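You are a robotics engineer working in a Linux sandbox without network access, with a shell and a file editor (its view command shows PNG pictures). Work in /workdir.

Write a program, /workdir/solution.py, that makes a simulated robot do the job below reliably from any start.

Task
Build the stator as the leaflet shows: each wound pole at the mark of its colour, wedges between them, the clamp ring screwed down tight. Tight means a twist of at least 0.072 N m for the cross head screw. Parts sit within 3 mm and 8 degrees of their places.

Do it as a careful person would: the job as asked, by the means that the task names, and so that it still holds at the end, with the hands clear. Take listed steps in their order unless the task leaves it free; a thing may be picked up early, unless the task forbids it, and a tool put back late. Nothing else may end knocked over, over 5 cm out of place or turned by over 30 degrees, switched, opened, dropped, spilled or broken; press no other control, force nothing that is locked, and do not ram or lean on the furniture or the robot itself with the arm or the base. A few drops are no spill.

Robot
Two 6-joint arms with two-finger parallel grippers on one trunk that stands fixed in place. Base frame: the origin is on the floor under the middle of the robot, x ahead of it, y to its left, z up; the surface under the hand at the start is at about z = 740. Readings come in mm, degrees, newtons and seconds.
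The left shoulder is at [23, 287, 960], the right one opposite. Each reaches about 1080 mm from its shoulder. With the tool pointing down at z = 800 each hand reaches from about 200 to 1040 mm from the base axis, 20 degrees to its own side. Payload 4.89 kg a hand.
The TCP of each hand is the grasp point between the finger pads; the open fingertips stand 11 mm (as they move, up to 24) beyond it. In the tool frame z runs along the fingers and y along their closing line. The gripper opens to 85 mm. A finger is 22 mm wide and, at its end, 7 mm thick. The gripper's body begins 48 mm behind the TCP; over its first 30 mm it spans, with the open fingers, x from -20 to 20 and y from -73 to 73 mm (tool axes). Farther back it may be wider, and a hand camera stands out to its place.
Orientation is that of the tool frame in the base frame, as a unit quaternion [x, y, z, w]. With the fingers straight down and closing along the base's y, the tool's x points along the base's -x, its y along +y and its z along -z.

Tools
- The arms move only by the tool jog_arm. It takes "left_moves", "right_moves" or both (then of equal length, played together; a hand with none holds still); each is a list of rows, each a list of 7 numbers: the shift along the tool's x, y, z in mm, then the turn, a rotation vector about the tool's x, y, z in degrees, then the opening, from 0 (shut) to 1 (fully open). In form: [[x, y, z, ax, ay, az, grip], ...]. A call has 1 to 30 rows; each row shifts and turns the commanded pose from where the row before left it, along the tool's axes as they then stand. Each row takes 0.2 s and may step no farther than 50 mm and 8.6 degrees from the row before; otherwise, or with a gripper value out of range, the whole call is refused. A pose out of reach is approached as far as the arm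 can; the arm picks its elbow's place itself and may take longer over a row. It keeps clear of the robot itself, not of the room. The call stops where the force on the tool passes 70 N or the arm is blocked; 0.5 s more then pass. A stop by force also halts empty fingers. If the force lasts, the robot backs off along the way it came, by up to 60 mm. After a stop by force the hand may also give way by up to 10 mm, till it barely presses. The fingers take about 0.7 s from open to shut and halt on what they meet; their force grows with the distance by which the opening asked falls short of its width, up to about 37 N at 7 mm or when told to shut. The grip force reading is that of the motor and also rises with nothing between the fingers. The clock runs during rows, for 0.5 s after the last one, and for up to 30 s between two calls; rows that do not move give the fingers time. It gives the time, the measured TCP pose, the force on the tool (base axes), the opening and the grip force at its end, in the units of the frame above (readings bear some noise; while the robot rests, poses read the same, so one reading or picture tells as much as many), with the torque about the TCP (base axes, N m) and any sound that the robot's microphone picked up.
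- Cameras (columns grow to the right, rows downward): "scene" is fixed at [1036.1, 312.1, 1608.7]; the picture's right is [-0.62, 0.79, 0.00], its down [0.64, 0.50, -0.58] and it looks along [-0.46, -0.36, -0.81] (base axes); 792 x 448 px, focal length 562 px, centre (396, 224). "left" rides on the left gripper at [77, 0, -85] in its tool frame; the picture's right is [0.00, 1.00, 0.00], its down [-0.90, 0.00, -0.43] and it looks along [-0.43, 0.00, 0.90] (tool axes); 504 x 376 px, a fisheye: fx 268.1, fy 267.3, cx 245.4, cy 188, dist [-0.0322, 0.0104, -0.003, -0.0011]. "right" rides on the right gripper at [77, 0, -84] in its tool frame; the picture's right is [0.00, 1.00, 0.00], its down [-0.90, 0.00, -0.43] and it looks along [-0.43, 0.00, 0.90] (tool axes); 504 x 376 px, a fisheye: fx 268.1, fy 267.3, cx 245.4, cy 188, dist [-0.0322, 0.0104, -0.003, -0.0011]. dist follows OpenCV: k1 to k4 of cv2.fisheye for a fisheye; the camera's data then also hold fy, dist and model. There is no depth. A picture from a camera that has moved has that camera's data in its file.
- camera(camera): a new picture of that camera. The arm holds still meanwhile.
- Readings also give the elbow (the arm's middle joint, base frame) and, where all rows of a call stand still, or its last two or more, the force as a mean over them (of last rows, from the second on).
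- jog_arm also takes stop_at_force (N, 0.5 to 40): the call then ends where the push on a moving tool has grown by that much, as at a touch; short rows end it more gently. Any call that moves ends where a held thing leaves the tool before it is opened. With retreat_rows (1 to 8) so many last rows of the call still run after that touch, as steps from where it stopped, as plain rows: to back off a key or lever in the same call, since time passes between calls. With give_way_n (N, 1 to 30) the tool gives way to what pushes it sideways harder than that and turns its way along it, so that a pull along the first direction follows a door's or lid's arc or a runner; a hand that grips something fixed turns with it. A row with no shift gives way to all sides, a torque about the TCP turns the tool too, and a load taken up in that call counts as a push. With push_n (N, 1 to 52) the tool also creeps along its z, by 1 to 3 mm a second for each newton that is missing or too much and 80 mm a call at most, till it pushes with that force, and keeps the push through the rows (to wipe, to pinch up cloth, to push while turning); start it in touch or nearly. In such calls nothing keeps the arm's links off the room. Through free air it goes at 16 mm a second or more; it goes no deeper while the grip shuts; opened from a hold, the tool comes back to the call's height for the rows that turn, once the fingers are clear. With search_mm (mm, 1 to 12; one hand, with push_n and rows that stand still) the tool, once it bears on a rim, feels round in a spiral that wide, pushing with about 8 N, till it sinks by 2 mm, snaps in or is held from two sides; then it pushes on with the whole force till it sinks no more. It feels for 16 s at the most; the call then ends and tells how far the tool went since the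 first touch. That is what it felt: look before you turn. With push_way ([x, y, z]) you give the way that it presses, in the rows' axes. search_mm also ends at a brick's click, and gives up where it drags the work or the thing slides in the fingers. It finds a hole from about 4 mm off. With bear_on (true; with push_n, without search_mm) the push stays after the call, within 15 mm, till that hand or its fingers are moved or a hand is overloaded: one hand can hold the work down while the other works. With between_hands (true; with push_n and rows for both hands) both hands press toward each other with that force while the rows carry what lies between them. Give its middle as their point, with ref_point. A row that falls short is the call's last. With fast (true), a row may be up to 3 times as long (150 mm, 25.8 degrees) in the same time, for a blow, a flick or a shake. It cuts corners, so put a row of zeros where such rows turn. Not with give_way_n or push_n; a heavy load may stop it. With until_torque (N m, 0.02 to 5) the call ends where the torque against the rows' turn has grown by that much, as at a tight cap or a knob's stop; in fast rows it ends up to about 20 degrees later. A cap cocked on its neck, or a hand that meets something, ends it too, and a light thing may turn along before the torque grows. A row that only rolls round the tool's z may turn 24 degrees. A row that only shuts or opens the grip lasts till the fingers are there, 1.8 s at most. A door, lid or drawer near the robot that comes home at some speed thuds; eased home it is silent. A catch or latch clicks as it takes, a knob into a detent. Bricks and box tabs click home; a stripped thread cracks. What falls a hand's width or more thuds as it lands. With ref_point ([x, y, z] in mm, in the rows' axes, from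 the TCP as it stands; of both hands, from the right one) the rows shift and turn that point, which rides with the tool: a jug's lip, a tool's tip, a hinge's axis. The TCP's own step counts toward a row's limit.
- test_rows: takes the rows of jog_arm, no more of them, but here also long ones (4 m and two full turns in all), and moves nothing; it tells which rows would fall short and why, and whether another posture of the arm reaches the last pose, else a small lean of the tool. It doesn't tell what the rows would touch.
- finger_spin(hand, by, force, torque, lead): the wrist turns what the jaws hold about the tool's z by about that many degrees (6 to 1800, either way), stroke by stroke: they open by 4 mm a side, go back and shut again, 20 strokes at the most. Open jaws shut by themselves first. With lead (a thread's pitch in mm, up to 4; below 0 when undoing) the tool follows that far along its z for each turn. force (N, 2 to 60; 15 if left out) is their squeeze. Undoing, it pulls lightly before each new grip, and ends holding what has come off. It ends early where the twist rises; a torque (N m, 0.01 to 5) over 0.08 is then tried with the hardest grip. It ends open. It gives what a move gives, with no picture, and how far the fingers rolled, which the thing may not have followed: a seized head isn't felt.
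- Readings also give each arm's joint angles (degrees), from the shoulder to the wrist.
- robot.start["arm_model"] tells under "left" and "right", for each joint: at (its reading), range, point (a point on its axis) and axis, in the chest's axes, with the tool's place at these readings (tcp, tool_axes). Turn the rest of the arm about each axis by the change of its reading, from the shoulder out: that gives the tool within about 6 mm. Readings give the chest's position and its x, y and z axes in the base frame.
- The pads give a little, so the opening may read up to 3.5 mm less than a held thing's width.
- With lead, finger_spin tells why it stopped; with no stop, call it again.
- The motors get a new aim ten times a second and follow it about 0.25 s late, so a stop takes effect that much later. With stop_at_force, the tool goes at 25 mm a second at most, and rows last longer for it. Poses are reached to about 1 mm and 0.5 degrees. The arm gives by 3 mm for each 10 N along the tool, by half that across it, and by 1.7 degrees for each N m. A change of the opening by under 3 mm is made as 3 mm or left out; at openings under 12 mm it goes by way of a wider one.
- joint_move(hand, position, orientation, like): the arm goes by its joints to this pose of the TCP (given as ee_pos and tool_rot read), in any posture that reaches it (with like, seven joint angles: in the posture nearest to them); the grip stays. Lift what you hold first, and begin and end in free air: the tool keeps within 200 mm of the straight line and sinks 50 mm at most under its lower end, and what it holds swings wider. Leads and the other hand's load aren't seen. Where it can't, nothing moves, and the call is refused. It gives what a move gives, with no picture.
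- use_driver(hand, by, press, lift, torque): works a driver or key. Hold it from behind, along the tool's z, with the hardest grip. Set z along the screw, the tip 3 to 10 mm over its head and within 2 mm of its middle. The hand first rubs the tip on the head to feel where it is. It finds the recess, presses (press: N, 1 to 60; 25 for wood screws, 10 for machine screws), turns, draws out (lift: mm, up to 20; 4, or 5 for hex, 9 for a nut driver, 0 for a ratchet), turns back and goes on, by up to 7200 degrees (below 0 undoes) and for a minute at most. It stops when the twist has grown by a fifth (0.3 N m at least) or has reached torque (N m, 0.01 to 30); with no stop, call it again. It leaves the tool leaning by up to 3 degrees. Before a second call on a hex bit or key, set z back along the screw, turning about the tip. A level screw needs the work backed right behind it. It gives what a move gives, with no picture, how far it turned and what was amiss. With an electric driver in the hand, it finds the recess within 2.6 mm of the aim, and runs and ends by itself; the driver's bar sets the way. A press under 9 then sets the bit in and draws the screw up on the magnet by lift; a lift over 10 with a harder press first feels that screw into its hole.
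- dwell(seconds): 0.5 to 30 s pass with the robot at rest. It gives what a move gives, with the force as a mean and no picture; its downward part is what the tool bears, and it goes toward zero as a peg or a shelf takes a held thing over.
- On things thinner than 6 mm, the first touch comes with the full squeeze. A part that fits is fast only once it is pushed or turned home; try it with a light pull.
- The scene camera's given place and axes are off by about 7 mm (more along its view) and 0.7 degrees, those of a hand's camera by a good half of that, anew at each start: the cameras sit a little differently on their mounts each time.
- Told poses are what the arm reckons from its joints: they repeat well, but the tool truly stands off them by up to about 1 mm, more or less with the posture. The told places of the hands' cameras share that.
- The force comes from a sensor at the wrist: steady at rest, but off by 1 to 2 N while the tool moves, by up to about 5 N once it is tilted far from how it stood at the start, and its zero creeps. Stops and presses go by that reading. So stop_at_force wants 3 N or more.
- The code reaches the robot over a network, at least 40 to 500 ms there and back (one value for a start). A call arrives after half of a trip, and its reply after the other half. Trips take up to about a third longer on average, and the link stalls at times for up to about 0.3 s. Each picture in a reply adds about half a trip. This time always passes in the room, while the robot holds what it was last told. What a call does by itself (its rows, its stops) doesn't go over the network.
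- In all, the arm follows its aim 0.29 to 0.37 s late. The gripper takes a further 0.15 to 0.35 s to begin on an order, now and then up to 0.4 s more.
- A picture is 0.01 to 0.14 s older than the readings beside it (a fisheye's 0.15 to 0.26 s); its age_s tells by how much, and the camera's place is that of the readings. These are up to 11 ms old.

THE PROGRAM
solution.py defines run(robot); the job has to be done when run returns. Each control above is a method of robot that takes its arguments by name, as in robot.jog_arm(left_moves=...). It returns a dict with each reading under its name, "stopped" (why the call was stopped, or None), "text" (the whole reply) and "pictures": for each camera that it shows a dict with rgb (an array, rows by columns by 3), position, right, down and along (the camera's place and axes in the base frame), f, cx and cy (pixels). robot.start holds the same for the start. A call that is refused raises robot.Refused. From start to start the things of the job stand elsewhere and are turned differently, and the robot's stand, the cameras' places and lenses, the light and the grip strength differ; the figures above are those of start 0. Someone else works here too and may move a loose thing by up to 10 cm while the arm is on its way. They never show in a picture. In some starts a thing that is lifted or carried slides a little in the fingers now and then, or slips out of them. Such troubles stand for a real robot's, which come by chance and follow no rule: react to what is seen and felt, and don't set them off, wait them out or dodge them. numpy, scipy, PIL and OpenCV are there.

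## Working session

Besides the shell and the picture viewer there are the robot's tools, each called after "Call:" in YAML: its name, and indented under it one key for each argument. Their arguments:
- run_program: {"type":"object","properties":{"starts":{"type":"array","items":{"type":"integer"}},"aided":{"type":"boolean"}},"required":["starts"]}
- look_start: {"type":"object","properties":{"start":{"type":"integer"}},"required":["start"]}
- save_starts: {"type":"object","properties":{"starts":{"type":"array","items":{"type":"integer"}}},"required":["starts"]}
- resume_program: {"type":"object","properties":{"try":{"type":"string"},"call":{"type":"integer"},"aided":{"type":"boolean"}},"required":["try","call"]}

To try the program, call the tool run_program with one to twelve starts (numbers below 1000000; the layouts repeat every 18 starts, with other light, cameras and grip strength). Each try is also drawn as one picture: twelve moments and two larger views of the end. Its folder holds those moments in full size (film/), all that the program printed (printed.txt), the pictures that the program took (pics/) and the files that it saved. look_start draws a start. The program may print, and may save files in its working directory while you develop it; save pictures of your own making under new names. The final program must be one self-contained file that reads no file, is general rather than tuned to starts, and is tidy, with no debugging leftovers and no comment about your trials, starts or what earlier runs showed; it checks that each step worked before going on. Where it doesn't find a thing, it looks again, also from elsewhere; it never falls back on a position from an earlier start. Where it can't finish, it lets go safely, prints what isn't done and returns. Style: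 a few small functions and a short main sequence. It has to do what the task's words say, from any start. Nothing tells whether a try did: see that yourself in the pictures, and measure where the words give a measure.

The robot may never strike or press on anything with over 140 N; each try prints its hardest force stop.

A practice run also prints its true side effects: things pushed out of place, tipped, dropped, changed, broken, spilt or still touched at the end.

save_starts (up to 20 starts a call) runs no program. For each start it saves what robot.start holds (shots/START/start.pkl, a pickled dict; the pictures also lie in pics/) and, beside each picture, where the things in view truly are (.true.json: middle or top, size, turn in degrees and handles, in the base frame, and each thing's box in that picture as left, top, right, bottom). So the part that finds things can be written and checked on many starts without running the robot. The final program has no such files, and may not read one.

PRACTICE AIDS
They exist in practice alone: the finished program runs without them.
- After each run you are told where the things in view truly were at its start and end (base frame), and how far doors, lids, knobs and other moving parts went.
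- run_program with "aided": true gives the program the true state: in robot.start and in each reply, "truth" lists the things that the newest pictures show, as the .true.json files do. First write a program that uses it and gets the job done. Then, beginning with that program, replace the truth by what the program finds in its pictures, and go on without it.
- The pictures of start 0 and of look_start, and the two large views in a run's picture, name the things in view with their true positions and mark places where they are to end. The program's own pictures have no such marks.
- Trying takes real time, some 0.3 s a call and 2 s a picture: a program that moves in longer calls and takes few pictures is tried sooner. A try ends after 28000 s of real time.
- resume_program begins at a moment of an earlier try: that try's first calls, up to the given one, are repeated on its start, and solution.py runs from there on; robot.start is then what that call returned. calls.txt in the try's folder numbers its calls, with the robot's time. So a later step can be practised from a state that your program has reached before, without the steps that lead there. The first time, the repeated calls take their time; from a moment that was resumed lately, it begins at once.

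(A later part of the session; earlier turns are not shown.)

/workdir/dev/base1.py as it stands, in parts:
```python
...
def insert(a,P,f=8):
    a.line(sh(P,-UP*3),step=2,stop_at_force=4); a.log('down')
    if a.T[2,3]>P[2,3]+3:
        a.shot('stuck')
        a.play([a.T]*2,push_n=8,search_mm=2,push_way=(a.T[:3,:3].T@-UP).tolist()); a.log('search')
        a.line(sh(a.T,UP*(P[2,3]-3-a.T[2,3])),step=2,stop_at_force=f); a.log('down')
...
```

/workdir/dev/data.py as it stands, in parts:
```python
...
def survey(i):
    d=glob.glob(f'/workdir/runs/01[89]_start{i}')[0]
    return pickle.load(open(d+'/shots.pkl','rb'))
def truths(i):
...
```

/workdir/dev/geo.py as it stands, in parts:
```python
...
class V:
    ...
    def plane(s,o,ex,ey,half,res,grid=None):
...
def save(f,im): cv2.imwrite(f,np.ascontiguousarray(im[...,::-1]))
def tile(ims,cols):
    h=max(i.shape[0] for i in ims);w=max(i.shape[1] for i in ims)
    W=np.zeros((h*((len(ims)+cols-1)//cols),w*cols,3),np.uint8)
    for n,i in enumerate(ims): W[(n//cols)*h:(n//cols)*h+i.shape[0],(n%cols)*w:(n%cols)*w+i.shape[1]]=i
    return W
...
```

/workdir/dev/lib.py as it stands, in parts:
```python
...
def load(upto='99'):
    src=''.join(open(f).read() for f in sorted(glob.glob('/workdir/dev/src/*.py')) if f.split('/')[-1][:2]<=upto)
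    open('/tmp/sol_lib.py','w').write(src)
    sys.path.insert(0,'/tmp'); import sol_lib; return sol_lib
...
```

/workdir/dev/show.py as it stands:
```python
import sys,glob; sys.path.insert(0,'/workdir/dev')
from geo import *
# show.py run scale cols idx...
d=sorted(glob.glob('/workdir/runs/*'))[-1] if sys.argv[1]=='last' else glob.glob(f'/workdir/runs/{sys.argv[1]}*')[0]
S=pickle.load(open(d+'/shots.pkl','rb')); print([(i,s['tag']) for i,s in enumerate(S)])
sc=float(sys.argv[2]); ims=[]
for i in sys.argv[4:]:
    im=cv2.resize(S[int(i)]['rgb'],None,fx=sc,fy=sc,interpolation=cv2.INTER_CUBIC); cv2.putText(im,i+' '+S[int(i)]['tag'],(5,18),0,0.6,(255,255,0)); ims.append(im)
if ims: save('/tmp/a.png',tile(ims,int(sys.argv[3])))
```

```bash
cd /workdir; for r in 011 012 013 014 015 016 017; do echo $r; python3 dev/show.py $r 1 1 2>&1 | tail -1 | cut -c1-300; done; cat > /tmp/o.py <<'E'
import sys; sys.path.insert(0,'/workdir/dev')
from geo import *; from data import *
import glob
for i in range(18):
    c,y=jig(i)
    for t in truths(i):
        if 'leaflet' in t['name']: print(i,c,t['centre'],t['size'],t['yaw'],t['foot_top_z'])
ims=[]
S=survey(1); 
for k in (3,0):
    v=V(S[k]); c=np.array([945,-177,850.]); d=c-v.t; e=np.cross(d,[0,0,1]); e/=np.linalg.norm(e)
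    ims.append(v.plane(c,e,[0,0,1],120,0.4,20))
S=pickle.load(open('/workdir/runs/010_start1/shots.pkl','rb'))
v=V(S[0]); d=c-v.t; e=np.cross(d,[0,0,1]); e/=np.linalg.norm(e); ims.append(v.plane(c,e,[0,0,1],120,0.4,20)); ims.append(S[0]['rgb'])
S=pickle.load(open('/workdir/runs/016_start1/shots.pkl','rb')); ims+= [S[0]['rgb'],S[-1]['rgb']]
save('/tmp/a.png',tile(ims,3))
E
python3 /tmp/o.py
```

```text
011
[(0, 'driver'), (1, 'pre'), (2, 'held'), (3, 'held'), (4, 'over'), (5, 'scene')]
012
[(0, 'm40'), (1, '80'), (2, 'touch'), (3, 'turned'), (4, 'touch'), (5, 'turned')]
013
[(0, 'pre'), (1, 'held'), (2, 'up'), (3, 'up'), (4, 'over'), (5, 'scene')]
014
[(0, 'pre'), (1, 'held'), (2, 'up'), (3, 'up'), (4, 'over')]
015
[(0, 'end')]
016
[(0, 'tip'), (1, 'tip'), (2, 'tip'), (3, 'tip'), (4, 'tip'), (5, 'tip'), (6, 'tip'), (7, 'tip'), (8, 'tip'), (9, 'tip'), (10, 'tip'), (11, 'tip')]
017
[(0, 'tip'), (1, 'tip'), (2, 'tip'), (3, 'tip'), (4, 'tip'), (5, 'tip'), (6, 'tip'), (7, 'tip'), (8, 'tip'), (9, 'tip')]
0 [ 660.  -114.5] [732.0, -439.0, 873.0] [420.0, 193.0, 265.0] -168.0 [740.0, 1005.0]
1 [ 660.  -114.5] [706.0, -434.0, 873.0] [420.0, 193.0, 265.0] 175.0 [740.0, 1005.0]
3 [ 660.  -114.5] [611.0, -435.0, 873.0] [420.0, 193.0, 265.0] 171.0 [740.0, 1005.0]
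5 [ 710.  -115.5] [703.0, -442.0, 873.0] [420.0, 193.0, 265.0] -176.0 [740.0, 1005.0]
7 [ 660.  -115.5] [669.0, -432.0, 873.0] [420.0, 193.0, 265.0] 174.0 [740.0, 1005.0]
14 [ 710.  -164.5] [686.0, -486.0, 873.0] [420.0, 193.0, 265.0] -173.0 [740.0, 1005.0]
15 [ 660.  -164.5] [680.0, -451.0, 873.0] [420.0, 193.0, 265.0] -178.0 [740.0, 1005.0]
16 [ 660.  -114.5] [781.0, -384.0, 873.0] [420.0, 193.0, 265.0] 171.0 [740.0, 1005.0]
17 [ 660.  -115.5] [628.0, -429.0, 873.0] [420.0, 193.0, 265.0] 173.0 [740.0, 1005.0]
```

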